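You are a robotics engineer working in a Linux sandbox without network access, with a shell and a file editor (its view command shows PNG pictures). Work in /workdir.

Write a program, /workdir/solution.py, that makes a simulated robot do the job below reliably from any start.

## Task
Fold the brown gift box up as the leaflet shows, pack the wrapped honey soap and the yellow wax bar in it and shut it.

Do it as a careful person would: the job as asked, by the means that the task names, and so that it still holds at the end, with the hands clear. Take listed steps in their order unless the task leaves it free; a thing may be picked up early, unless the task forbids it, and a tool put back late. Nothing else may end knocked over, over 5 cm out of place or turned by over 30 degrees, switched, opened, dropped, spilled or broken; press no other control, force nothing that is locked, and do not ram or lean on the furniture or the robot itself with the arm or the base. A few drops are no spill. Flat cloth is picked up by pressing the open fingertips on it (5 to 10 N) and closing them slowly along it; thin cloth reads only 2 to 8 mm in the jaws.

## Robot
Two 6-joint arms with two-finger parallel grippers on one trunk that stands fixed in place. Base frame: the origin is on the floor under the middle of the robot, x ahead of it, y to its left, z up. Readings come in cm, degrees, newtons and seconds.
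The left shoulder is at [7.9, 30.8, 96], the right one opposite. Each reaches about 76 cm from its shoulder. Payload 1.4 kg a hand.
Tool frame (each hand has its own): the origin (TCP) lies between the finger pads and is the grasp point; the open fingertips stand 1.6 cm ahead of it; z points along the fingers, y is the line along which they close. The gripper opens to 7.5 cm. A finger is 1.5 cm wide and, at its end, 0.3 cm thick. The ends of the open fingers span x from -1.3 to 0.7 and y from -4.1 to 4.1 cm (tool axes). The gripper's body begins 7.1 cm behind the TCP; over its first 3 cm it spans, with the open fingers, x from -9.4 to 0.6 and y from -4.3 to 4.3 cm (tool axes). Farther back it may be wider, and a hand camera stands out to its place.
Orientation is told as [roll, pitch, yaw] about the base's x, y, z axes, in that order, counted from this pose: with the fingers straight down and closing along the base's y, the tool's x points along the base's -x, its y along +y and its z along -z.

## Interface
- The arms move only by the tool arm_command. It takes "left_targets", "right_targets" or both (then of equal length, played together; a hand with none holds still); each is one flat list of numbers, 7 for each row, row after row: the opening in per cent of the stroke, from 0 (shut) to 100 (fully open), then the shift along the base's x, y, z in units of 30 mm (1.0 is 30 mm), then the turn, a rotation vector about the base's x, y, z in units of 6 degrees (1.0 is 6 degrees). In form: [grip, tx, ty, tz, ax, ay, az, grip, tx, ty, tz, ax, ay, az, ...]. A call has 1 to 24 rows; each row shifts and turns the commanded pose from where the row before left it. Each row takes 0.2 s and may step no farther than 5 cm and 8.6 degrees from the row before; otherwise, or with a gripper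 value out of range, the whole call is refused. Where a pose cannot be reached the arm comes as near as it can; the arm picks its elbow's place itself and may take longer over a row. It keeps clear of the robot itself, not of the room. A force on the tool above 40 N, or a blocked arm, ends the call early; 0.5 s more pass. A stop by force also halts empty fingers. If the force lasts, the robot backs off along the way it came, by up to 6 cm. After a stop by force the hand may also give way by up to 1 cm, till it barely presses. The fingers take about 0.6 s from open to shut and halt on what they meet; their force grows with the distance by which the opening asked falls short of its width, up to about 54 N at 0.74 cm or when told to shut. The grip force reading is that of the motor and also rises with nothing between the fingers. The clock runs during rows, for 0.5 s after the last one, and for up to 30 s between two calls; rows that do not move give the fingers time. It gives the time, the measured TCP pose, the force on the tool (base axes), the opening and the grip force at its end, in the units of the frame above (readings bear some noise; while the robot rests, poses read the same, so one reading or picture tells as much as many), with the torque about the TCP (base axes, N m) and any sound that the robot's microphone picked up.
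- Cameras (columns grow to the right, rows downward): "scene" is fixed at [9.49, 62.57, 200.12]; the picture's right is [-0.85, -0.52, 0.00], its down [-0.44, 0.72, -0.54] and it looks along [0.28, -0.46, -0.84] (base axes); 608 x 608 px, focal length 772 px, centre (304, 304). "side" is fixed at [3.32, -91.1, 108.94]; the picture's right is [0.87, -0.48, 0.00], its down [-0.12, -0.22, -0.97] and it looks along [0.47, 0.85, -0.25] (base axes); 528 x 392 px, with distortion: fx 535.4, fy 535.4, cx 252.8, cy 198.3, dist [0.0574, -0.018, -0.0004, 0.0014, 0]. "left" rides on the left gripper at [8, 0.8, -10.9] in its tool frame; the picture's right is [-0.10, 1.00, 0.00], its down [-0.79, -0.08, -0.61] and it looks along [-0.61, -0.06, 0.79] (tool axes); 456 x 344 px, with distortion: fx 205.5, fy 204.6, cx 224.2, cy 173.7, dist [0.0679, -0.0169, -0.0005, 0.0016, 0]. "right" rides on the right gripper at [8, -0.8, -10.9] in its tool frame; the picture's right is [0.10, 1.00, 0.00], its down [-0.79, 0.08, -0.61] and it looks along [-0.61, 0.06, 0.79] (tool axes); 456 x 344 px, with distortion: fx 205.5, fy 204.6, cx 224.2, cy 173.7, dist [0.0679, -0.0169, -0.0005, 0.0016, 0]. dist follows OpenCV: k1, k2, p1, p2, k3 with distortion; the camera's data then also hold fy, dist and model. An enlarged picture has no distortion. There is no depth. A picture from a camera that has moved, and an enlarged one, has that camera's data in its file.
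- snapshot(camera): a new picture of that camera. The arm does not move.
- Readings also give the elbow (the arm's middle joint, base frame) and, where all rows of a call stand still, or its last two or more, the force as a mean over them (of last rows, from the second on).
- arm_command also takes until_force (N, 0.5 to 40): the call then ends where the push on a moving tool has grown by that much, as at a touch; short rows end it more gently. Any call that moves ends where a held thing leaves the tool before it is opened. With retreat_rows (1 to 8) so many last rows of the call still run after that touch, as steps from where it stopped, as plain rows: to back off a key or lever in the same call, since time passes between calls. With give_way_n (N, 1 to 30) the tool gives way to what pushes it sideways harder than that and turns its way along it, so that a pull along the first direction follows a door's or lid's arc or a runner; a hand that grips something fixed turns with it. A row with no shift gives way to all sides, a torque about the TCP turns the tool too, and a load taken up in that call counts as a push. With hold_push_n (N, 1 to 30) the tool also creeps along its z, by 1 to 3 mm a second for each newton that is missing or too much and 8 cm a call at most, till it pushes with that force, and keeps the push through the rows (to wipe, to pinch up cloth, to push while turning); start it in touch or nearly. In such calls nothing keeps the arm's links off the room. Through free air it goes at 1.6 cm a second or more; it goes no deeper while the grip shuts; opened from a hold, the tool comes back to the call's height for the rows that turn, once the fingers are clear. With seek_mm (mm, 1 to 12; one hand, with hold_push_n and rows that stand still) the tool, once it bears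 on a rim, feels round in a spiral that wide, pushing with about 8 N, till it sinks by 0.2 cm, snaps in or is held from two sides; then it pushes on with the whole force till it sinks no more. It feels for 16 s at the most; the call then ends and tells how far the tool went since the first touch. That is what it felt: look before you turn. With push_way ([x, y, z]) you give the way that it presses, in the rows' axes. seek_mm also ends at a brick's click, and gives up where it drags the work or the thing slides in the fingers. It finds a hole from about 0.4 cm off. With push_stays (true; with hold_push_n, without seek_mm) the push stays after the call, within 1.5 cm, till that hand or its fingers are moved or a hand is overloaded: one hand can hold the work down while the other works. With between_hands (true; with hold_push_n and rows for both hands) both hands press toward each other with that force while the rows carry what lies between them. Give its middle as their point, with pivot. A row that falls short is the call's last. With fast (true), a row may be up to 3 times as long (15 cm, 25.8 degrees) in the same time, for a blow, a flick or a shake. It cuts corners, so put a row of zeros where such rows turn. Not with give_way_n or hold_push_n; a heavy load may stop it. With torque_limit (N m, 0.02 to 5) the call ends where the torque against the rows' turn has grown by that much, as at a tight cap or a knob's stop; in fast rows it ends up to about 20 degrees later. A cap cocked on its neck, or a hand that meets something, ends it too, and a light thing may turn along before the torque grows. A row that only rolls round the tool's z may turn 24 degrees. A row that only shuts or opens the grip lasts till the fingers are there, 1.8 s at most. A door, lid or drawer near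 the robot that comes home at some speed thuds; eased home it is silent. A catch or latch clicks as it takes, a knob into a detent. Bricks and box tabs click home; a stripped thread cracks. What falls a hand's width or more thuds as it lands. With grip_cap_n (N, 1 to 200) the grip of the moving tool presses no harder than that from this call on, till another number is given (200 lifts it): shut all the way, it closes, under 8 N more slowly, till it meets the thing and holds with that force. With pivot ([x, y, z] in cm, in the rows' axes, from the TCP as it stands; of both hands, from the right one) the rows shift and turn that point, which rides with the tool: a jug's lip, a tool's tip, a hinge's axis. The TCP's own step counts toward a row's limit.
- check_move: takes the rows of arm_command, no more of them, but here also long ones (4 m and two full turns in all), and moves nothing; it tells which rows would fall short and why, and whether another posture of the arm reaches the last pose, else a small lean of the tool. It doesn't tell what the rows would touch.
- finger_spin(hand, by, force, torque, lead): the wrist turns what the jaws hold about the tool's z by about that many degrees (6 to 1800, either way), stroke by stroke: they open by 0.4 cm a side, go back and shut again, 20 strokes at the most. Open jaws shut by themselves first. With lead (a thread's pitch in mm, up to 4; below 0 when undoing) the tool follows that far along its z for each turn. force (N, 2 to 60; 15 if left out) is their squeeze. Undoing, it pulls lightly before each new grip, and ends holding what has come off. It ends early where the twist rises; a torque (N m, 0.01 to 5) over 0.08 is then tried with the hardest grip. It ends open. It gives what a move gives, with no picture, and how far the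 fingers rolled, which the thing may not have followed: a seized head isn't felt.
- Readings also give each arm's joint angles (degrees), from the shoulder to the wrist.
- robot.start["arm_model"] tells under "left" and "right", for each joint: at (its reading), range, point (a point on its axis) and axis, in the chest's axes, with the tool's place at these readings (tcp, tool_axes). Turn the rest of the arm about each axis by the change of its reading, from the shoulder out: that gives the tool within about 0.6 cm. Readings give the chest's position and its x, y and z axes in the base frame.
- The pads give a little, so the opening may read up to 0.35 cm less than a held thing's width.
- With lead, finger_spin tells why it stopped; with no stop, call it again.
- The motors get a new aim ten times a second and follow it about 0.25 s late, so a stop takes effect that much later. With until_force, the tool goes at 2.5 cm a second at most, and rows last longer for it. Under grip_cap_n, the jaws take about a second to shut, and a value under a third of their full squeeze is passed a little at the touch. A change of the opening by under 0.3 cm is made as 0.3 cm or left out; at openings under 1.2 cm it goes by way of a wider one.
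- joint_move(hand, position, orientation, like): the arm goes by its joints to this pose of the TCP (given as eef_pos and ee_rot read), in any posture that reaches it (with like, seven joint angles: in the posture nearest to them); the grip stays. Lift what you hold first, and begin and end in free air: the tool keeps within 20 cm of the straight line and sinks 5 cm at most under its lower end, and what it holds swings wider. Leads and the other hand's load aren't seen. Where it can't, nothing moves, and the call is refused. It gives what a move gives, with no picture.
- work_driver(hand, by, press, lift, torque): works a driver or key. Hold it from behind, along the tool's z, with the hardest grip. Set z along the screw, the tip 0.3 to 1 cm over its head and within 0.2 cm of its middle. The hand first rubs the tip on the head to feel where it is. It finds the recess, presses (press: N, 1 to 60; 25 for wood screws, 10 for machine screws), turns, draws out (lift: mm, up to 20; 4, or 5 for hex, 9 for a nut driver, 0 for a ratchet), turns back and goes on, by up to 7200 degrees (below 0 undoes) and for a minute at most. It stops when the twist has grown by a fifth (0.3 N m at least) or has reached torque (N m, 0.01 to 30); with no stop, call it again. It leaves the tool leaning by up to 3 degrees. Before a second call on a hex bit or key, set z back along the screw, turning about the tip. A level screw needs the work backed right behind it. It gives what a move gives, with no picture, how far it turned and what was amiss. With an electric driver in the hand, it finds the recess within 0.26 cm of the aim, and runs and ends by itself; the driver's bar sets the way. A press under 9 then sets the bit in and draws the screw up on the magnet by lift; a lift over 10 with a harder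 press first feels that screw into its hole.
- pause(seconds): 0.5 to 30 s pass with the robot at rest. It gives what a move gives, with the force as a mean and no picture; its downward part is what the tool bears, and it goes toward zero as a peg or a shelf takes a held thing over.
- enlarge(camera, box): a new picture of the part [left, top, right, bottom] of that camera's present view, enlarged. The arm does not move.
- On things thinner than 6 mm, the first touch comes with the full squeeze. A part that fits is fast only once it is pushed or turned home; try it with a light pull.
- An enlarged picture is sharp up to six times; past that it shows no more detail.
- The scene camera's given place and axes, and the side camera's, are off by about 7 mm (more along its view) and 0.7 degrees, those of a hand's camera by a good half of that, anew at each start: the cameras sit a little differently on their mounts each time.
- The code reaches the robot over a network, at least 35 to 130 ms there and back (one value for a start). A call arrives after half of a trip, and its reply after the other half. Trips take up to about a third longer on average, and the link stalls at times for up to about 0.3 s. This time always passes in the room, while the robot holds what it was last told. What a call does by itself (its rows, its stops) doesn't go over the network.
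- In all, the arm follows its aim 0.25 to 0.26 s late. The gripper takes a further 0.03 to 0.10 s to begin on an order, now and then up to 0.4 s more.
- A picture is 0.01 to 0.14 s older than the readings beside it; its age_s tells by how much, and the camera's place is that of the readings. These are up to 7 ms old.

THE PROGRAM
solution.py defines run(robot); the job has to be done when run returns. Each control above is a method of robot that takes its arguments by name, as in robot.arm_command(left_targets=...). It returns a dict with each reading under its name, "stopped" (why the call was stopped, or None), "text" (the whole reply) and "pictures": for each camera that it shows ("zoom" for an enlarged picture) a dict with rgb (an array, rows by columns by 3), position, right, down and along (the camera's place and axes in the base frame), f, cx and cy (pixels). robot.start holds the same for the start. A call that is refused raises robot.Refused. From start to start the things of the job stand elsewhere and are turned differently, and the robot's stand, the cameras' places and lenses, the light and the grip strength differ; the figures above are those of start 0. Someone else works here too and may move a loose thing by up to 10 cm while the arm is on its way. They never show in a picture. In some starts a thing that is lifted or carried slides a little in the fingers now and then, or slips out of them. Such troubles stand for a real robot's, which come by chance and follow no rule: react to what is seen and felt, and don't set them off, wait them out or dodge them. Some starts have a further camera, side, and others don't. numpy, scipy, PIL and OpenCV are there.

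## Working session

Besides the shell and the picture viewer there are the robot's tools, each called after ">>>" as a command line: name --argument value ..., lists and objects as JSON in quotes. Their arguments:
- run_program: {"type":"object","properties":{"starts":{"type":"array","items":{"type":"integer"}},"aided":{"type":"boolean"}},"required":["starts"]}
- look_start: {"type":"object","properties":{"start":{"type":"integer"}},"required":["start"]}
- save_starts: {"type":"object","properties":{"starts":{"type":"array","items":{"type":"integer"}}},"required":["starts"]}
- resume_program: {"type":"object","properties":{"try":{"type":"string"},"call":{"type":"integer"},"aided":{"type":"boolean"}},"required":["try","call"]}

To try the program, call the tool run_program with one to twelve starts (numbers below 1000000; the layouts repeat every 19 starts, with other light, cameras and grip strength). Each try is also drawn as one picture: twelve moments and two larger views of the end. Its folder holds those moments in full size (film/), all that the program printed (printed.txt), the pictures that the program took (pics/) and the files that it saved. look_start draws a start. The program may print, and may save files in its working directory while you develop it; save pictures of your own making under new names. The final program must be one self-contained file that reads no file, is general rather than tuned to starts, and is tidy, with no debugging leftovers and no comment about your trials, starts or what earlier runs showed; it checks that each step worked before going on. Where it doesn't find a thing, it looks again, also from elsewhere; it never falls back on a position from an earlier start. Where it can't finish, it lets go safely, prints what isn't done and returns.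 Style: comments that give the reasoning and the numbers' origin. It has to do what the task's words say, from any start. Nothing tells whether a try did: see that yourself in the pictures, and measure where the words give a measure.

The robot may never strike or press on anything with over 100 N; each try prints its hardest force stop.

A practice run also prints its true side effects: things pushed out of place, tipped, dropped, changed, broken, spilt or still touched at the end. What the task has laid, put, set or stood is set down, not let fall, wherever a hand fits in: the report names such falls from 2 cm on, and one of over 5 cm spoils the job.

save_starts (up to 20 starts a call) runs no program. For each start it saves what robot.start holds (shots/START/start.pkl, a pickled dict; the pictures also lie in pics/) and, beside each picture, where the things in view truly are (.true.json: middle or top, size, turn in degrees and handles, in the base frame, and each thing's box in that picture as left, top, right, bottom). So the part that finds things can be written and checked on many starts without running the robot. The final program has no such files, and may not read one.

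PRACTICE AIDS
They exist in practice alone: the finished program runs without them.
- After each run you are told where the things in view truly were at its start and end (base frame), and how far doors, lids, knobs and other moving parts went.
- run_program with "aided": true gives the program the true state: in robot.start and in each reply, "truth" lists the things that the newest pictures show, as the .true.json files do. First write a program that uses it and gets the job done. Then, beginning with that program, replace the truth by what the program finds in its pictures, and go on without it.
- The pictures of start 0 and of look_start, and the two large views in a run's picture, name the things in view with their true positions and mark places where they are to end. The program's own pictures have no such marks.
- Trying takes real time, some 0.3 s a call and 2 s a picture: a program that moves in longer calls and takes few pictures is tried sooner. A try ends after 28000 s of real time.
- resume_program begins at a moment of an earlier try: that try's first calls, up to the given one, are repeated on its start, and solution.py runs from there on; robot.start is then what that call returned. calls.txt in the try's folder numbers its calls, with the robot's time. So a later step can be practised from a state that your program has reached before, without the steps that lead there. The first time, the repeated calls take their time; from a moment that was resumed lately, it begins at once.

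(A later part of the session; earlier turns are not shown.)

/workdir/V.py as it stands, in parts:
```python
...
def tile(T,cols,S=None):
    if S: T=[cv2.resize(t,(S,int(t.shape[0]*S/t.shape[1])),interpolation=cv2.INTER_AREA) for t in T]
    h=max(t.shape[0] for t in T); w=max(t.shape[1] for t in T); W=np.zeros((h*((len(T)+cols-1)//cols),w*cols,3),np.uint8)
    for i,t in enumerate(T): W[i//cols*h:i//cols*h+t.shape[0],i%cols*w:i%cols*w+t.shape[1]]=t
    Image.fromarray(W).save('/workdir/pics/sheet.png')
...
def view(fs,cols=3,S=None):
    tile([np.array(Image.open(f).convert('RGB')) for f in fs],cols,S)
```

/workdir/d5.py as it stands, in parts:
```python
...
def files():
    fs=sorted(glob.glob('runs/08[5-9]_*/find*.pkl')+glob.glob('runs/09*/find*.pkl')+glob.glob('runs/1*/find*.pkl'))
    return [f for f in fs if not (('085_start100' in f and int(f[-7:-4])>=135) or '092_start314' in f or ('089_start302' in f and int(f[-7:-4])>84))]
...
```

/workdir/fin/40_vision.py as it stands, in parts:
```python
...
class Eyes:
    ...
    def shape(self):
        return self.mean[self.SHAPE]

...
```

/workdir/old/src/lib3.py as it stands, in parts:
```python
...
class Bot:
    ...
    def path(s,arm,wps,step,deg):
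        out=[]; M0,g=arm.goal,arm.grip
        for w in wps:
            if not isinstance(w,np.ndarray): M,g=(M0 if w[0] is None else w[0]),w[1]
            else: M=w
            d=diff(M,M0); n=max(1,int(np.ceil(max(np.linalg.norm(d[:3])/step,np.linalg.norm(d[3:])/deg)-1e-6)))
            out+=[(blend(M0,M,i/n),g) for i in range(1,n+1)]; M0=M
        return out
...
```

```bash
cd /workdir && sed -n '/MARK back/,/turn the box 3/p' runs/100_start335/log.txt | cut -c1-190; ls runs/100_start335 | grep -v 'find\|bar\|state' | tr '\n' ' '; sed -n 1,1000p fin/40_vision.py | sed -n '/def expect(/,/def measure_fingertips/p'
```

```text
MARK back call 208 t 324.70 cpu 25
STEP fold the front wall 0
fit77 c215 lrs q0.86/427 box 33.6 -0.4 7 (err 0.3 -0.1 0 tilt 9) floor=9 back=69[72] Rbaea=-11[-12]
PEEK f140 231 33.3 -0.3 7.0 0.0 front=138 back=71 Rfrea=-6 Rbaea=-12 Lfrea=-6 Lbaea=-12
fit78 c240 lrs q0.51/472 box 33.5 -0.2 7 (err 0.2 0.1 0) front=82[82] back=70[71]
fit79 c240 lrs q0.51/471 box 33.5 -0.2 7 (err 0.2 0.1 0) front=82[82] back=70[71]
fit80 c240 lrs q0.51/471 box 33.5 -0.2 7 (err 0.2 0.1 0) front=82[82] back=70[71]
MISHAP 240 the box is not to be seen as expected
PEEK mishap 243 33.3 -0.3 7.0 0.0 front=82 back=71 tuck=19 Rbaea=-12 Lbaea=-12
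fit81 c253 lrs q0.63/565 box 33.6 -0.3 7 (err 0.3 -0.1 -0) front=78[82] back=71[72]
fit82 c253 lrs q0.63/565 box 33.6 -0.3 7 (err 0.3 -0.1 -0) front=78[82] back=71[72]
fit83 c253 lrs q0.63/565 box 33.6 -0.3 7 (err 0.3 -0.1 -0) front=78[82] back=71[72]
MARK front call 255 t 424.60 cpu 40
STEP turn the box 0
fit84 c267 lrs q0.03/700 box 38.9 -0.7 -85 (err 8.3 7.5 -64) front=23[81] back=92[87]
fit85 c267 lrs q0.87/567 box 30.7 -8.2 -21 (err 0.1 -0.0 -0) front=80[81] back=89[87]
STEP turn the box 1
MISHAP 270 the fingers missed the card
PEEK mishap 273 30.4 -16.8 -26.0 0.0 front=81 back=133 tuck=19 Rbaea=-14 Lbaea=-14
fit86 c283 lrs q0.05/569 box 31.1 -8.5 -20 (err 1.3 10.4 8) front=52[77] back=46[87]
fit87 c283 lrs q0.83/611 box 30.1 -18.9 -28 (err 0.3 -0.0 -0) front=76[77] back=89[87]
STEP turn the box 2
MISHAP 289 the fingers missed the card
PEEK mishap 292 31.1 -23.2 -35.0 0.0 front=76 back=145 lid=8 tuck=19 Rbaea=-23 Lbaea=-23
fit88 c302 lrs q0.80/575 box 30.0 -23.9 -32 (err 0.2 -0.1 -1) front=75[76] back=88[87]
fit89 c302 lrs q0.80/575 box 30.0 -23.9 -32 (err 0.2 -0.1 -1) front=75[76] back=88[87]
fit90 c302 lrs q0.80/575 box 30.0 -23.9 -32 (err 0.2 -0.1 -1) front=75[76] back=88[87]
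STEP turn the box 3
calls.txt film film.png fit001.jpg fit002.jpg fit011.jpg fit012.jpg fit013.jpg fit015.jpg fit016.jpg fit017.jpg fit024.jpg fit025.jpg fit026.jpg fit027.jpg fit028.jpg fit029.jpg fit032.jpg fit033.jpg fit034.jpg fit035.jpg fit044.jpg fit045.jpg fit046.jpg fit047.jpg fit073.jpg fit074.jpg fit075.jpg fit076.jpg fit077.jpg fit078.jpg fit079.jpg fit080.jpg fit081.jpg fit082.jpg fit083.jpg fit084.jpg fit085.jpg fit086.jpg fit087.jpg fit088.jpg fit089.jpg fit090.jpg fit091.jpg fit092.jpg fit093.jpg fit094.jpg fit095.jpg fit096.jpg fit097.jpg fit098.jpg log.txt peek0198_b140.jpg peek0231_f140.jpg peek0243_mishap.jpg peek0273_mishap.jpg peek0292_mishap.jpg peek0307_mishap.jpg peek0321_mishap.jpg peek0335_mishap.jpg peek0349_mishap.jpg pics printed.txt solution.py     def expect(self, box):
        self.mean[:3] = box[0, 3], box[1, 3], yaw_of(box)

    def expect_angles(self, angles):
        for name, angle in angles.items():
            self.mean[3 + INDEX[name]] = angle

    def lock(self, angles):
        """These creases can move no more."""
        self.expect_angles(angles)
        for name in angles:
            i = 3 + INDEX[name]
            self.covariance[i] = self.covariance[:, i] = self.sway[i - 3] = 0
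            self.covariance[i, i] = 0.01

    def ignore_floor(self, edge):
        """The wooden floor before the table's near edge has the card's colour."""
        self.floor = [block(edge - np.arange(0, 60, 3), np.arange(-90, 91, 3), (TABLE,))]

    def robot_parts(self, camera):
        """Convex parts that cover the robot as far as it can stand in this camera's view."""
        cube = block(*[(-4, 4)] * 3)
        parts = [block((-15, 14), (-50, 50), (84, 91))] if camera == "scene" else []
        for arm in self.hands.arms:
            tool, hand = self.hands.where(arm), hand_parts(self.hands.gap(arm))
            if arm.name == camera:
                parts += [apply(tool, part) for part in hand[:3]]
                continue
            # From the shoulder to the hand, by way of the motor that sticks out at the wrist.
            _, points, directions = arm.chain(arm.read_joints(self.hands.reading))
            bones = np.r_[points[1:5], [points[4] + s * directions[4] for s in (-4, 4, 0)],
                          [apply(tool, (-4.4, 0, -11))]]
            parts += [apply(tool, part) for part in hand]
            parts += [np.r_[a + cube, b + cube] for a, b in zip(bones, bones[1:])]
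        return parts

    def shoot(self, camera, middle=None, half=30):
        """Take a picture; the scene camera is zoomed to half cm around a middle. Enlarged
        pictures come without distortion, so the hands' cameras are 'enlarged' in full."""
        known = self.cameras[camera]
        size = np.array(known["rgb"].shape[1::-1])
        if camera == "scene":
            middle = apply(self.box, (0, 4, 4)) if middle is None else middle
            local = apply(inverse(camera_pose(known)), middle)
            centre = np.array([known["cx"], known["cy"]]) + known["f"] * local[:2] / local[2]
            radius = min(half * known["f"] / local[2], size.min() / 2)
            corner = np.clip(centre - radius, 0, size - 2 * radius)
            frame = np.r_[corner, corner + 2 * radius]

            def locate(errors):
                return nudged(camera_pose(known), errors)
        else:
            arm, frame = getattr(self.hands, camera), np.r_[0, 0, size]
            tool = arm.locator(self.hands.reading)

            def locate(errors):
                return tool(errors) @ nudged(arm.camera, errors[12:18])

        reply = self.hands.call("enlarge", camera=camera, box=[int(n) for n in frame])
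        reply["pictures"]["zoom"]["truth"] = reply.get("truth")  #DEV
        picture = Picture(camera, reply["pictures"]["zoom"], locate, self.mean[self.ERRORS[camera]])
        for part in self.robot_parts(camera) + self.floor:
            picture.hide(part)
        if camera not in self.cloth:
            self.cloth[camera] = picture.cloth_tint()
        picture.balance(self.cloth[camera])
        return picture

    def accept(self, mean, covariance):
        self.mean, self.covariance = mean, covariance
        for arm in self.hands.arms:
            arm.errors = mean[self.ERRORS[arm.name]]
            arm.aim = arm.aim._replace(pose=arm.model(arm.aim.joints, arm.errors))

    def relocate(self, pictures):
        """Place pictures as well as the cameras are known now."""
        for picture in pictures:
            picture.eye = picture.locate(self.mean[self.ERRORS[picture.camera]])

    def fit(self, pictures, guess, reaches, covariance, ignored=NO_PANEL):
        """The filter's update, begun from a guess; each round looks for edges less far (cm).
        Each picture also gets six unknowns of its own for the joints' play."""
        count = len(self.mean)
        prior = np.r_[self.mean, np.zeros(6 * len(pictures))]
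        play = np.concatenate([PLAY / (20 if p.camera == "scene" else 1) for p in pictures])
        known = np.diag(np.r_[np.zeros(count), play ** -2])
        known[:count, :count] = np.linalg.inv(covariance)
        state = np.r_[guess, prior[count:]]
        links = []
        for i, picture in enumerate(pictures):
            columns = self.ERRORS[picture.camera]
            link = np.zeros((columns.stop - columns.start, len(state)))
            link[:, columns], link[:6, count + 6 * i:count + 6 * i + 6] = np.eye(len(link)), np.eye(6)
            links.append(link)
            if picture.slope is None:
                picture.slope = slopes(lambda e: difference(picture.locate(e), picture.eye), link @ state)
        for reach in reaches:
            rows = []
            for picture, link in zip(pictures, links):
                picture.eye = picture.locate(link @ state)
                miss, weight, by_shape, by_camera = picture.equations(state[self.SHAPE], reach, ignored)
                slope = by_camera @ picture.slope @ link
                slope[:, self.SHAPE] = by_shape
                rows.append((miss, weight, slope))
            miss, weight, slope = map(np.concatenate, zip(*rows))
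            step = np.zeros(len(state))
            for _ in range(4):      # weigh down the edges that belong to something else
                trust = weight / (1 + ((slope @ step - miss) / (0.35 * reach)) ** 2) ** 2
                trust /= (0.1 + 0.3 * reach) ** 2
                information = known + slope.T @ (slope * trust[:, None])
                step = np.linalg.solve(information, slope.T @ (trust * miss) + known @ (prior - state))
            state = state + step
        for picture, link in zip(pictures, links):
            picture.eye = picture.locate(link @ state)
        return state[:count], np.linalg.inv(information)[:count, :count]

    @staticmethod
    def merit(pictures, shape, ignored=NO_PANEL):
        """Contour points that lie on edges count for a shape, the others against it."""
        panel, free, found = map(np.concatenate, zip(*(p.agreement(shape) for p in pictures)))
        return np.sum(np.where(free, 1, 0.5) * (found - 0.45) * ~ignored[panel])

    def scan(self, pictures, shape, folds):
        """Try each crease through its range, leaving out the panels that hang on later ones."""
        loose = [INDEX[name] for name in folds]
        for name, (low, high) in folds.items():
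            index = loose.pop(0)
            later = CARRIED_BY[:, loose].any(axis=1)
            # Steps that move the farthest edge by about half a centimetre.
            angles = np.arange(low, high + 1, {"back": 1.5, "floor": 1.5, "lid": 2}.get(name, 4))
            trials = np.tile(shape, (len(angles), 1))
            trials[:, 3 + index] = angles
            shape = max(trials, key=lambda trial: self.merit(pictures, trial, later))
        return shape

    def absorb(self, pictures, moved=0.5, folds=None):
        """Update the card's shape from pictures, after it may have moved by about so many cm
        and the creases in folds may have gone to any angle within their (low, high).
        Tells whether the model fits them; if not, nothing is changed."""
        folds = folds or {}
        loose = [INDEX[name] for name in folds]
        ignored = CARRIED_BY[:, loose].any(axis=1)
        fits = []
        for search in (None, (12, 36, 1.5), (27, 180, 3))[2 * (moved > 20):]:
            start, slack = self.mean.copy(), np.zeros(len(self.mean))
            slack[:3] = np.array([1, 1, 3]) * (search[0] if search else moved)
            slack[self.SHAPE][3:] = self.sway
            slack[self.SHAPE][3:][loose] = 40
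            covariance = self.covariance + np.diag(slack ** 2)
            for name, (low, high) in folds.items():
                start[3 + INDEX[name]] = np.clip(self.angle(name), low, high)
            if search:
                self.relocate(pictures)
                start[self.SHAPE] = slide_outline(pictures, start[self.SHAPE], *search)
            reaches = (3.5, 3, 2.5, 2, 1.5, 1, 0.7)[0 if search or self.calibrating or moved > 1 else 3:]
            placed = self.fit(pictures, start, reaches, covariance, ignored)[0]
            placed[self.SHAPE] = self.scan(pictures, placed[self.SHAPE], folds)
            # Two guesses at the creases: as the scan has them, and as they were expected.
            for guess, first in [(placed, ())] + [(start, reaches)] * bool(folds):
                mean, spread = self.fit(pictures, guess, first + (1, 0.7, 0.5, 0.35, 0.3), covariance)
                _, free, found = map(np.concatenate, zip(*(p.agreement(mean[self.SHAPE]) for p in pictures)))
                fits.append((self.merit(pictures, mean[self.SHAPE]), found[free], mean, spread,
                             [p.eye for p in pictures]))
            _, found, mean, covariance, eyes = max(fits, key=lambda fit: fit[0])
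            for picture, eye in zip(pictures, eyes):
                picture.eye = eye
            dev_fit(self, pictures, mean, covariance, found, folds)  #DEV
            if len(found) < 50:     # too little of the card is in view to tell
                return False
            if found.mean() > 0.8:  # a right fit has some 90 % of the free contour on edges
                break
        if found.mean() > 0.6:
            self.accept(mean, covariance)
        return found.mean() > 0.6

    def glance(self, moved=0.5, folds=None):
        """Measure the card anew from where the hands are, if enough of it is to be seen."""
        self.pictures = [self.shoot(camera) for camera in ("left", "right", "scene")]
        return self.absorb(self.pictures, moved, folds)

    def look(self, moved=0.5, folds=None):
        if not self.glance(moved, folds):
            raise Trouble("the box is not to be seen as expected")

    def measure_fingertips(self, arm, pictures):
```

```bash
cd /workdir && python3 -c "
from V import *
view(['runs/100_start335/'+f for f in ('fit076.jpg','fit078.jpg','fit081.jpg','fit084.jpg')],1)"; sed -n 1,30p runs/100_start335/log.txt | cut -c1-150
```

```text
STEP lay the blank out 0
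fit1 c25 s q0.76/274 box 36.0 12.2 79 (err -0.1 -0.1 -0)
fit2 c25 l q0.92/139 box 36.6 12.3 79 (err 0.5 0.0 -0)
fit11 c25 l q0.69/130 box 36.4 12.3 79 (err 0.3 0.0 -0)
fit12 c25 l q0.69/130 box 36.4 12.3 79 (err 0.3 0.0 -0)
fit13 c25 l q0.69/130 box 36.4 12.3 79 (err 0.3 0.0 -0)
tips left 0.5 0.4 1.6 0.6 1.13
fit15 c49 s q0.76/274 box 36.4 12.3 79 (err 0.3 -0.0 -0)
fit16 c49 s q0.76/274 box 36.4 12.3 79 (err 0.3 -0.0 -0)
fit17 c49 s q0.76/274 box 36.4 12.3 79 (err 0.3 -0.0 -0)
fit24 c49 r q0.76/248 box 36.3 12.3 79 (err 0.2 0.0 -0)
fit25 c49 r q0.76/248 box 36.3 12.3 79 (err 0.2 0.0 -0)
fit26 c49 r q0.76/248 box 36.3 12.3 79 (err 0.2 0.0 -0)
fit27 c49 r q0.77/176 box 36.3 12.3 79 (err 0.2 0.0 -0)
fit28 c49 r q0.78/176 box 36.3 12.3 79 (err 0.2 -0.0 -0)
fit29 c49 r q0.78/176 box 36.3 12.3 79 (err 0.2 -0.0 -0)
fit32 c49 r q0.00/0 box 36.4 12.3 79 (err 0.3 -0.0 -0)
tips right -0.7 -0.9 2.0 -0.2 4.56
fit33 c51 s q0.77/274 box 36.4 12.4 79 (err 0.3 0.1 -0)
fit34 c51 s q0.77/274 box 36.4 12.4 79 (err 0.3 0.1 -0)
fit35 c51 s q0.77/274 box 36.4 12.4 79 (err 0.3 0.1 -0)
bar37 c51 soap lls q0.99 at 52.1 46.5 1.0 99 (err 0.4 0.2 0.0 -1)
bar39 c51 wax  rss q0.98 at 45.9 -20.9 0.8 96 (err 0.6 -0.4 0.0 3)
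places 33.0 0.0 5.00 38.0 0.0
bar41 c55 wax  r q0.99 at 45.3 -20.3 0.8 93 (err 0.1 0.2 0.0 0)
bar43 c73 wax  r q1.00 at 40.1 -39.0 0.8 180 (err -0.1 -0.2 0.0 0)
fit44 c78 lrs q0.93/584 box 36.4 12.3 79 (err 0.3 0.0 -0)
stroke 40.2 31.0 49.1 19.2 34.0 0.1 26.7 -3.0 to 35.6 5.8 44.65
fit45 c86 lrs q0.93/425 box 35.6 6.2 49 (err 0.3 0.0 -0)
stroke 29.5 25.9 37.5 22.4 34.4 -7.8 27.0 -9.9 to 34.2 2.1 22.57
```

View /workdir/pics/sheet.png

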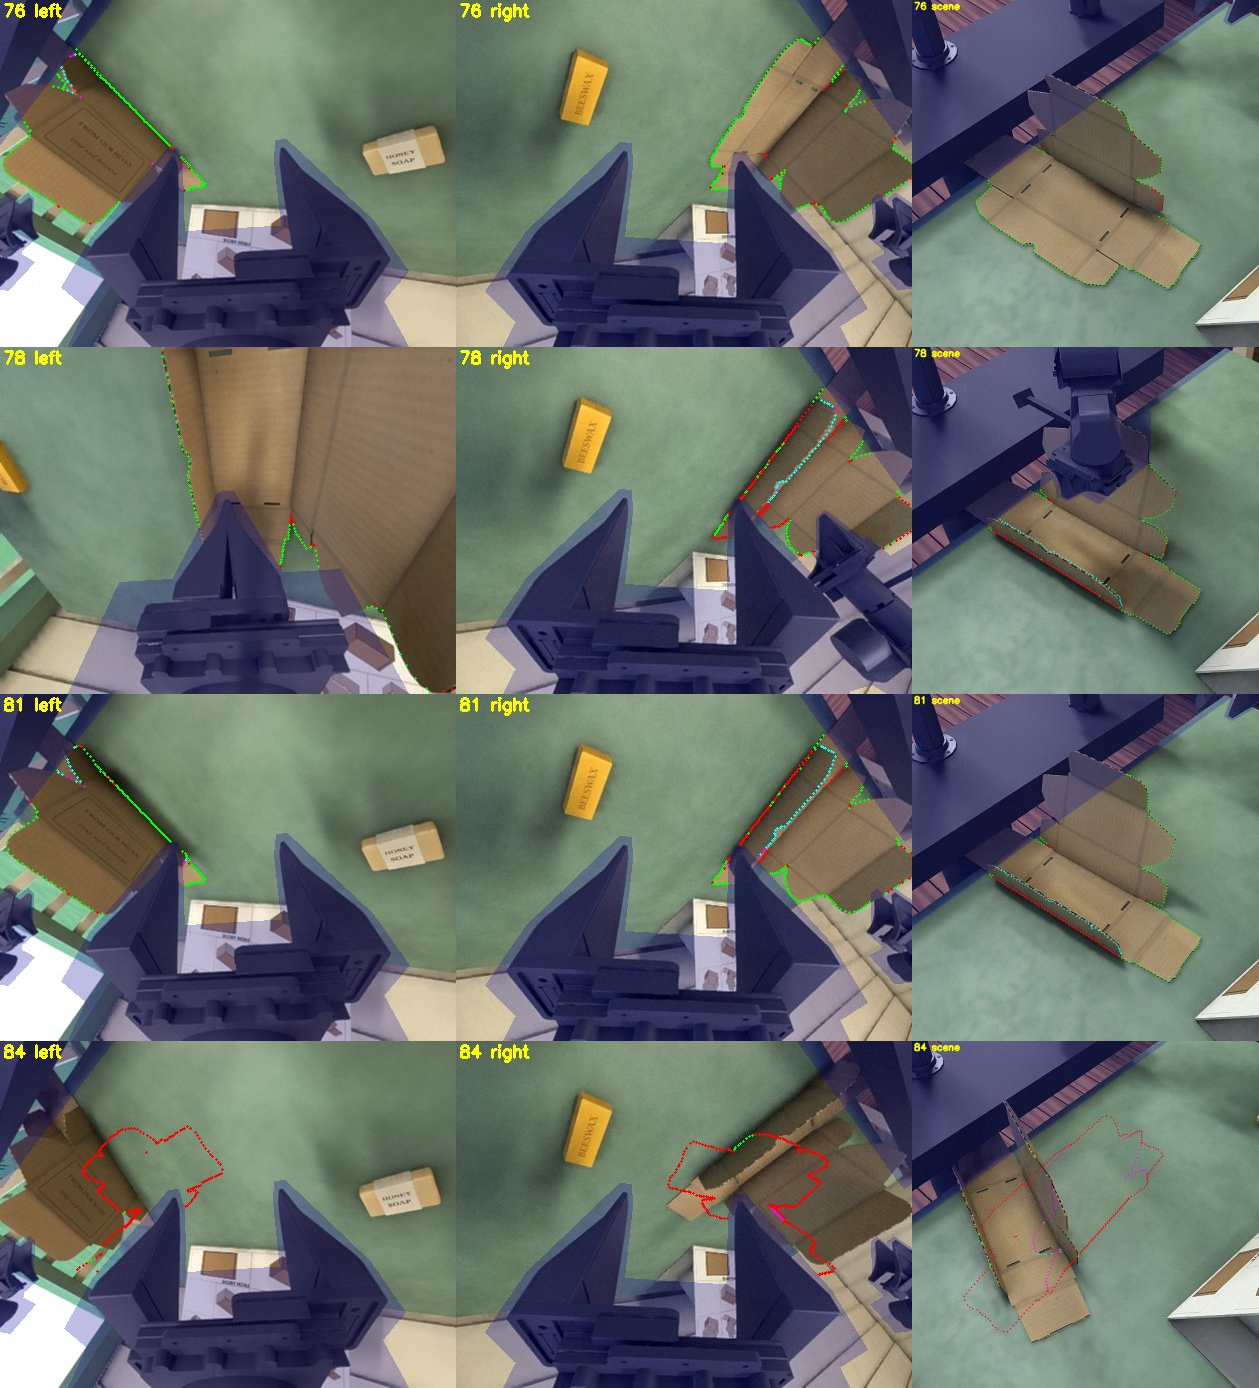

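```bash
cd /workdir && sed -n '/def outline/,/^class Eyes/p' fin/40_vision.py | tail -n +11 | head -75; python3 - <<'E'
from V import *
run='runs/100_start335'
calls=[int(l.split()[0]) for l in open(run+'/calls.txt') if 'enlarge' in l]; files=sorted(glob.glob(run+'/pics/*_zoom.png'),key=lambda f:int(os.path.basename(f).split('_')[0]))
at=dict(zip(calls[::-1],files[::-1])); print(at[239],at[240])
a=np.array(Image.open(at[239]).convert('RGB')); b=np.array(Image.open(at[240]).convert('RGB')); print(a.shape,b.shape)
print([tuple(a[110,x].tolist()) for x in range(300,345,3)])
s=b.shape[0]/347
print([tuple(b[int(y*s),int(150*s)].tolist()) for y in range(215,250,2)])
tile([cv2.resize(a[20:220,240:440],(600,600)),cv2.resize(b,(600,600))],2)
E
```

```text
        keep = (whole | (self.sample(self.clear, point) > 0.99)) & (norm(np.cross(unit(ray), along)) > 0.3)
        ray, past = ray[keep], (point + 0.25 * out)[keep] - eye
        hidden_by = (1 - first_hit(frames, eye, ray)) * norm(ray)
        behind = first_hit(frames, eye, past)
        # Card beyond a crease lies in much the same plane; that makes no contour.
        drop = ((np.minimum(behind, 9)[:, None] * past - ray) * face[keep]).sum(axis=1)
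        free = np.isinf(behind)
        seen = (hidden_by < 0.4) & (free | (((behind - 1) * norm(ray) > 1.2) & (np.abs(drop) > 0.5)))
        keep[keep] = seen
        return Outline(RIM_PANEL[keep], point[keep], out[keep], free[seen])

    def crossings(self, outline, reach):
        """How far out of each contour point the nearest fitting edge lies (inf: none)."""
        step = max(0.05, reach / 25)
        wide = max(1, round(0.2 / step))
        count = int(reach / step) + wide + 1
        offsets = np.arange(-count, count + 1) * step
        points = outline.point[:, None] + offsets[:, None] * outline.out[:, None]
        card, light, clear = (self.sample(image, points)
                              for image in (self.card, self.light, self.clear))

        def beside(values, by):
            return values[:, wide + by:values.shape[1] - wide - 1 + by]

        # A free edge is where card colour ends.
        inner, outer = beside(card, 0), beside(card, 1)
        ends = ((inner > 0) & (outer <= 0) & (beside(card, -wide) > 0)
                & (beside(card, wide + 1) < -0.3))
        # Card before card shows only as a step in brightness, of 15 % at least.
        jump = np.abs(beside(light, wide) - beside(light, 1 - wide))
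        steps = ((jump > 0.15) & (jump >= np.roll(jump, 1, axis=1))
                 & (jump > np.roll(jump, -1, axis=1)) & (beside(card, wide + 1) > 0))
        free = outline.free[:, None]
        where = offsets[wide:-wide - 1] + step * np.where(
            free, inner / np.maximum(inner - outer, 1e-6), 0.5)
        found = np.where(free, ends, steps) & (beside(clear, -wide) * beside(clear, wide + 1) > 0.99)
        where = np.where(found, where, np.inf)
        return where[np.arange(len(where)), np.abs(where).argmin(axis=1)]

    def agreement(self, shape):
        """For each contour point: its panel, whether it is free, whether an edge is there."""
        outline = self.outline(panel_frames(shape))
        return outline.panel, outline.free, np.abs(self.crossings(outline, 0.35)) < 0.35

    def equations(self, shape, reach, ignored):
        """Misses between model and picture (cm), their weights, and how they change with the
        shape and with a nudge of the camera."""
        frames = panel_frames(shape)
        outline = self.outline(frames)
        miss = self.crossings(outline, reach)
        found = np.isfinite(miss) & ~ignored[outline.panel]
        point, out = outline.point[found], outline.out[found]

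        def turning(centre):
            return np.radians(np.cross(point - centre, out))

        by_fold = np.stack([turning(apply(frame, panel.point)) @ (frame[:3, :3] @ panel.axis)
                            for frame, panel in zip(frames, PANELS.values())], axis=1)
        by_shape = np.c_[out[:, :2], turning(np.r_[shape[:2], 0])[:, 2],
                         by_fold * CARRIED_BY[outline.panel[found]]]
        by_camera = -np.c_[out, turning(self.eye[:3, 3])]
        return miss[found], np.where(outline.free[found], 1, 0.3), by_shape, by_camera


def slopes(function, at):
    """How a vector changes with each of its function's arguments."""
    return np.stack([(function(at + step) - function(at)) / 0.01 for step in 0.01 * np.eye(len(at))],
                    axis=1)


def slide_outline(pictures, shape, reach, turn, step):
    """The shape, shifted and turned on a grid to where its outline best parts card from cloth."""
    shifts = block(*[np.arange(-reach, reach + 0.1, step)] * 2, (0,))
    turns = np.arange(-turn, turn + 0.1, 3 * step)
    scores, middle = np.zeros((len(turns), len(shifts))), np.r_[shape[:2], 0]
runs/100_start335/pics/275_zoom.png runs/100_start335/pics/276_zoom.png
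(347, 456, 3) (608, 608, 3)
[(104, 125, 103), (97, 119, 98), (85, 103, 88), (56, 68, 57), (40, 51, 40), (46, 45, 35), (56, 50, 39), (66, 61, 47), (78, 68, 55), (82, 72, 57), (82, 72, 55), (89, 77, 60), (93, 83, 63), (95, 85, 64), (95, 85, 66)]
[(90, 86, 72), (87, 82, 68), (82, 79, 65), (76, 70, 62), (73, 68, 57), (63, 60, 53), (26, 31, 27), (24, 33, 32), (28, 39, 38), (39, 50, 45), (54, 66, 62), (82, 94, 87), (91, 107, 100), (100, 118, 106), (105, 123, 112), (110, 128, 117), (112, 129, 117), (112, 131, 118)]
```

View /workdir/pics/sheet.png

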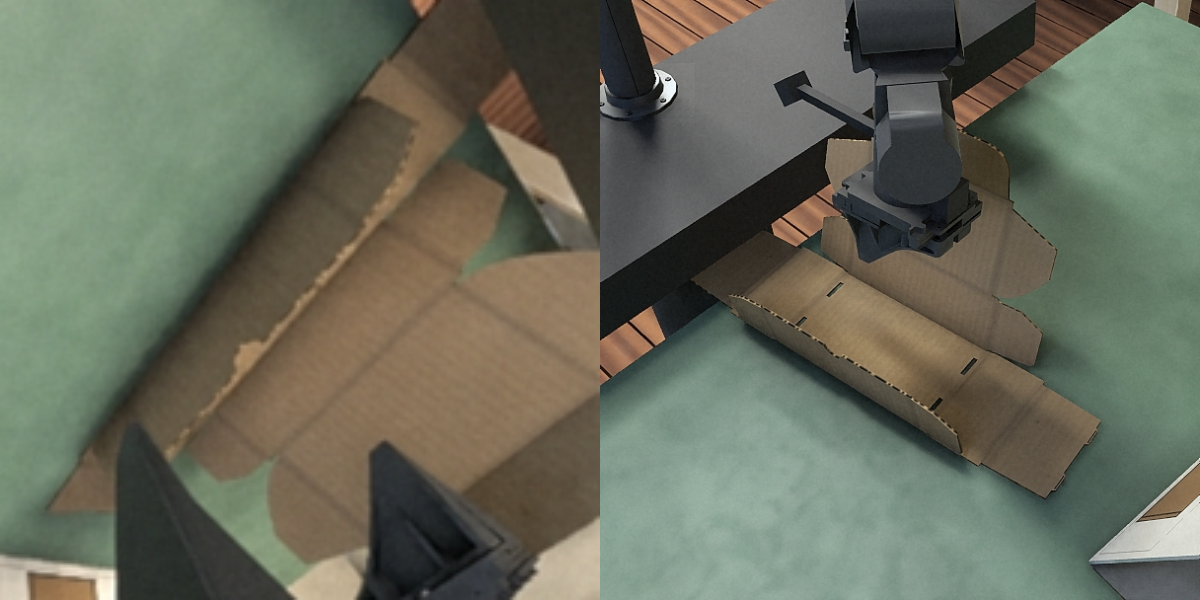

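```bash
cd /workdir; ls; wc -l fin/*; cat fin/60_walls*
```

```text
C.py
G.py
L.py
V.py
__pycache__
a1.py
a10.py
a11.py
a12.py
a2.py
a3.py
a4.py
a5.py
a6.py
a7.py
a8.py
a9.py
b1.py
b2.py
b3.py
b4.py
b5.py
b6.py
b7.py
c1.py
c2.py
c3.py
c4.py
c5.py
d1.py
d2.py
d3.py
d4.py
d5.py
d6.py
dev.py
e1.py
ed.py
exp
fin
final.sh
gm.py
lg.sh
mk.sh
old
outl.py
p.py
pics
rect.py
runs
sheet.py
shots
solution.py
src
st.sh
start0
study.pkl
tl.sh
top.py
   124 fin/10_geom.py
   129 fin/20_card.py
   313 fin/30_arm.py
   405 fin/40_vision.py
   224 fin/45_table.py
    61 fin/50_survey.py
   320 fin/55_arrange.py
   206 fin/60_walls.py
   290 fin/65_sides.py
    80 fin/70_pack.py
   181 fin/75_lid.py
   125 fin/90_run.py
  2458 total
# ======================================================================================
# The front and back walls. A crease springs back to about 0.6 of the angle at which it
# was held for some 20 s, so every panel that is to stand by itself is folded well over.
# ======================================================================================

class Crease:
    """A frame on the table at a crease: e points out over the flap, w up, and t along the
    crease, away from the robot. The fingers close across the crease."""

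    def __init__(self, box, origin, out):
        self.origin, self.e = apply(box, (*origin, 0)), box[:3, :3] @ (*out, 0)
        along = np.cross(Z, self.e)
        self.t = along * np.sign(along[0])
        self.sense = np.sign(np.cross(self.t, self.e)[2])

    def pad(self, gap):
        """The end of the outer finger's pad; with a negative gap, of the inner finger's."""
        return TIP + self.sense * gap / 2 * Y

    def pose(self, e, w, lean, t=0, gap=0, back=0, swing=0):
        """That pad at a place. The hand leans outward and back, and swings toward the robot."""
        rotation = (rot(Z, swing * self.sense) @ axes(-sin(lean) * self.e - cos(lean) * Z, -self.t)
                    @ rot(Y, -back))
        return tool_at(self.origin + e * self.e + w * Z + t * self.t, rotation, self.pad(gap))

    def arc(self, angle, radius, lean, t=0):
        return self.pose(*polar((0, CARD / 2), angle, radius), lean, t)

    def inward(self, angle):
        """The way in which a flap at this angle is pushed to fold it further."""
        return cos(angle) * Z - sin(angle) * self.e

    def pushing(self, angle, radius, lean, moment, t=0):
        """The fingertip on a flap's outer face, bearing a moment (N cm) of its crease."""
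        inward, force = self.inward(angle), moment / radius
        # The fingers give 0.03 cm per N, and a leaning finger touches with its flank.
        clear = CARD / 2 + 0.3 * abs(cos(angle - 90 + lean)) - 0.03 * force
        return To(shifted(self.arc(angle, radius, lean, t), -clear * inward), 0, force * inward, TIP)


def back_crease(job):
    return Crease(job.eyes.box, (0, WALL), (0, 1))


def front_crease(job):
    return Crease(job.eyes.box, (0, -WALL), (0, -1))


def lid_and_front_arms(job):
    """While the lid points to one side: the arm on that side, and the other."""
    return job.hands.arms[::1 if job.eyes.box[1, 1] > 0 else -1]


def hold_down(hands, arm, at_height, force):
    """Set the shut fingertip on the card, slowly enough not to strike it, and press."""
    hands.travel(arm, To(at_height(8), 0, ZERO, TIP), at_height(1.2), step=2.5)
    hands.move(arm, at_height(CARD + 0.1), To(force=-6 * Z), step=0.4)
    hands.move(arm, To(force=-force * Z))


def let_go(hands, arm):
    """Ease off where the fingers are, which may be a little off where they were aimed."""
    arm.bias = np.zeros(6)
    hands.move(arm, To(hands.where(arm), force=arm.aim.force * (0, 0, 0.5)), To(force=ZERO))


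def hold_and_ease_off(hands, arm, crease, moment, t=0):
    """Keep a wall folded over till its crease has set, then follow it as it springs back."""
    hands.wait(25)
    arm.bias = np.zeros(6)
    hands.move(arm, *[crease.pushing(angle, 5, 52, moment * max(0, angle - 81) / 59, t)
                      for angle in np.linspace(140, 63, 6)], step=0.8)


def bend_tuck(job, tilt):
    """Flat card offers no hold from below. So one finger presses on the lid while the other
    squeezes the tuck's edge, and the hand tilts; that leaves room for a finger under it."""
    hands, arm = job.hands, lid_and_front_arms(job)[0]
    crease = Crease(job.eyes.box, (0, TUCK), (0, 1))

    def at(w, lean, gap=OPEN):
        return crease.pose(TUCK_END - TUCK + 0.4 - OPEN, w, lean, gap=-gap)

    # A lean of 3 degrees sets the outer finger on the cloth, one card lower than the inner.
    hands.travel(arm, To(at(7, 3), OPEN, ZERO, crease.pad(-OPEN)), at(1, 3), step=2.5)
    hands.settle(arm)
    hands.move(arm, at(CARD, 3), To(force=-6 * Z), step=0.4)
    hands.move(arm, To(force=-18 * Z))
    hands.move(arm, *[To(gap=gap) for gap in (7.1, 6.7, 6.3, 5.5, 0, 0, 0)], grip_cap_n=14)
    gap = hands.gap(arm)
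    log("tuck gap", gap)  #DEV
    # Pushing inward as well keeps the edge from slipping off the outer pad.
    hands.move(arm, To(force=-18 * Z - 5 * crease.e), To(at(CARD, -tilt, gap + 0.4), point=crease.pad(-gap)),
               turn=4)
    hands.move(arm, To(gap=OPEN, force=-6 * Z), To(force=ZERO), To(), grip_cap_n=200)
    hands.move(arm, at(1, -tilt), at(6, -tilt), step=2)
    hands.travel(arm, crease.pose(13, 9, 35))
    job.eyes.look(folds={"tuck": (0, 40)})


def fold_back_wall(job):
    """Lift back wall, lid and tuck as one, and fold the wall over while the floor is held."""
    hands, eyes = job.hands, job.eyes
    if eyes.angle("back") < 10:
        place_blank(job, job.first_place, leeway=2)
    arm, holder = lid_and_front_arms(job)
    for tilt in (22, 30, 30, 30, 30):
        if eyes.angle("tuck") + eyes.angle("lid") + 4 * eyes.angle("back") < 12:
            bend_tuck(job, tilt)
    crease, length = back_crease(job), TUCK_END - WALL
    # A leaning finger that presses much harder than this digs into the card.
    hold_down(hands, holder, lambda w: crease.pose(-9.2, w, -54), 14)
    # The finger hovers: sliding on the cloth, it would stick and jump.
    hands.travel(arm, To(crease.pose(length + 1.2, 5, 45), 0, ZERO, TIP), crease.pose(length + 1.2, 1.3, 45))
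    hands.move(arm, crease.pose(length + 1.2, 0.5, 45), step=0.4)
    hands.settle(arm, 2)
    hands.move(arm, crease.pose(length - 0.3, 0.5, 45),
               To(crease.pose(length - 1.3, 0.65, 45), force=-1.5 * crease.e), step=0.4)
    hands.move(arm, *[To(crease.arc(angle, radius, lean), force=1.3 * crease.inward(angle))
                      for angle, radius, lean in ((8, 20.5, 55), (20, 19.8, 62), (35, 19.5, 62),
                                                  (50, 19.5, 62), (65, 19.5, 62), (80, 19, 62))], step=1.2)
    eyes.expect_angles({"back": 70, "lid": 12})
    if eyes.glance(folds={"back": (0, 100)}) and eyes.angle("back") < 50:
        raise Trouble("the finger did not get under the lid")
    # Down to the wall itself, so that only its own crease bends.
    hands.move(arm, *[crease.pushing(78, radius, 62, 22) for radius in (15, 10, 7, 5)], step=1)
    hands.push_along(arm, [crease.pushing(angle, 5, lean, moment) for angle, lean, moment in (
        (85, 60, 22), (95, 60, 22), (107, 55, 22), (118, 50, 22), (128, 45, 22), (135, 40, 22),
        (139, 40, 26), (142, 40, 32), (144, 40, 37), (145, 40, 39))])
    peek(job, "b140")  #DEV
    hold_and_ease_off(hands, arm, crease, 22)
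    hands.move(arm, To(crease.pose(9, 9, 50), force=ZERO), crease.pose(16, 12, 40))
    let_go(hands, holder)
    hands.move(holder, crease.pose(-10.4, 3, -54), crease.pose(-20, 8, -45))
    park(hands, arm, holder)
    eyes.expect_angles({"back": 82, "lid": 0})
    eyes.look(folds={"back": (0, 110)})


def fold_front_wall(job):
    """Tip the box back by its lid, put a finger under the front wall, and fold that over."""
    hands, eyes = job.hands, job.eyes
    holder, arm = lid_and_front_arms(job)
    back, front, t = back_crease(job), front_crease(job), -1.8
    # The spot on the tuck's inner face, 2 cm under its edge.
    spot = apply(panel_frames(eyes.shape)[INDEX["tuck"]], (0, TUCK_END - 2, CARD + 0.15)) - back.origin
    angle, radius = np.degrees(np.arctan2(spot[2], spot @ back.e)), norm(spot)
    # The crease gives way down to about 75 degrees before the floor leaves the table.
    tipping = 13 + max(0, eyes.angle("back") - 75)
    e, w = polar((0, 0), angle + 12, radius)
    hands.travel(holder, To(back.pose(e + 12, 26, 25), 0, ZERO, TIP), back.pose(e, 26, 20), back.pose(e, w, 20))
    hands.move(holder, back.arc(angle, radius, 20), back.arc(angle - tipping, radius, 20), step=0.5)
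    hands.travel(arm, To(front.pose(10, 6, 50, t), 0, ZERO, TIP))
    eyes.expect_angles({"floor": 8, "back": 70})
    if eyes.glance(folds={"floor": (0, 25), "back": (45, 95)}) and eyes.angle("floor") < 4.5:
        raise Trouble("the box did not tip")
    front = front_crease(job)
    hands.move(arm, front.pose(8.5, 3, 50, t), front.pose(8, 0.9, 50, t), step=1.5)
    hands.move(arm, front.pose(5, 0.9, 50, t), step=0.6)
    hands.move(holder, back.arc(angle + 2, radius, 20), step=0.6)
    hands.move(holder, back.pose(-2, 17, 15, 2.2))
    # The two fingers keep 4 cm apart along the crease, to pass each other.
    back = back_crease(job)
    hold_down(hands, holder, lambda w: back.pose(0.3 * w - 4.8, w, 18, 2.2), 20)
    hands.push_along(arm, [front.pushing(angle, 5, 52, moment, t) for angle, moment in (
        (20, 24), (35, 18), (50, 18), (65, 18), (80, 18), (95, 18), (110, 18), (125, 18), (132, 18),
        (136, 19), (139, 20), (141, 24))])
    peek(job, "f140")  #DEV
    hold_and_ease_off(hands, arm, front, 17, t)
    hands.move(arm, To(front.pose(7, 8, 45), force=ZERO))
    let_go(hands, holder)
    hands.move(holder, back.pose(-4, 8, 15, 2.2), back.pose(-6, 14, 10))
    park(hands, arm)
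    eyes.expect_angles({"floor": 0, "front": 82})
    eyes.look(folds={"front": (0, 110), "back": (45, 110)})


def slide_box(job, arm, grasp):
    """With the front wall in the jaws, slide the box to its second place."""
    way = route(job.table, job.eyes.box, job.place, BASE_RIM)[0]
    job.hands.move(arm, *[shifted(m @ grasp, 0.3 * Z) for m in way], step=1.5, turn=5)
    job.hands.settle(arm, 2)
    job.eyes.expect(job.place)


def pinch(hands, arm, force):
    """Shut the jaws on one layer of card."""
    if not 0.05 < hands.grip(arm, 0, force) < 0.6:
        raise Trouble("the fingers missed the card")


def turn_box(job):
    """Only the hand on the lid's side has enough turn left in its wrist for this."""
    hands, eyes, arm = job.hands, job.eyes, lid_and_front_arms(job)[0]
    if abs(wrap(yaw_of(eyes.box) - yaw_of(job.place))) < 25:
        return put_back(job)
    over = front_crease(job).pose(3.5 * cos(eyes.angle("front")), 3.5, 0, 3)
    hands.travel(arm, To(shifted(over, 6.5 * Z), 4, ZERO, TIP), over, step=1.5)
    pinch(hands, arm, 20)
    slide_box(job, arm, inverse(eyes.box) @ over)
    hands.grip(arm, 4)
    hands.travel(arm, shifted(arm.aim.pose, 9 * Z))
    park(hands, arm)
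    eyes.look(moved=2, folds={"front": (55, 110), "back": (45, 110)})
```

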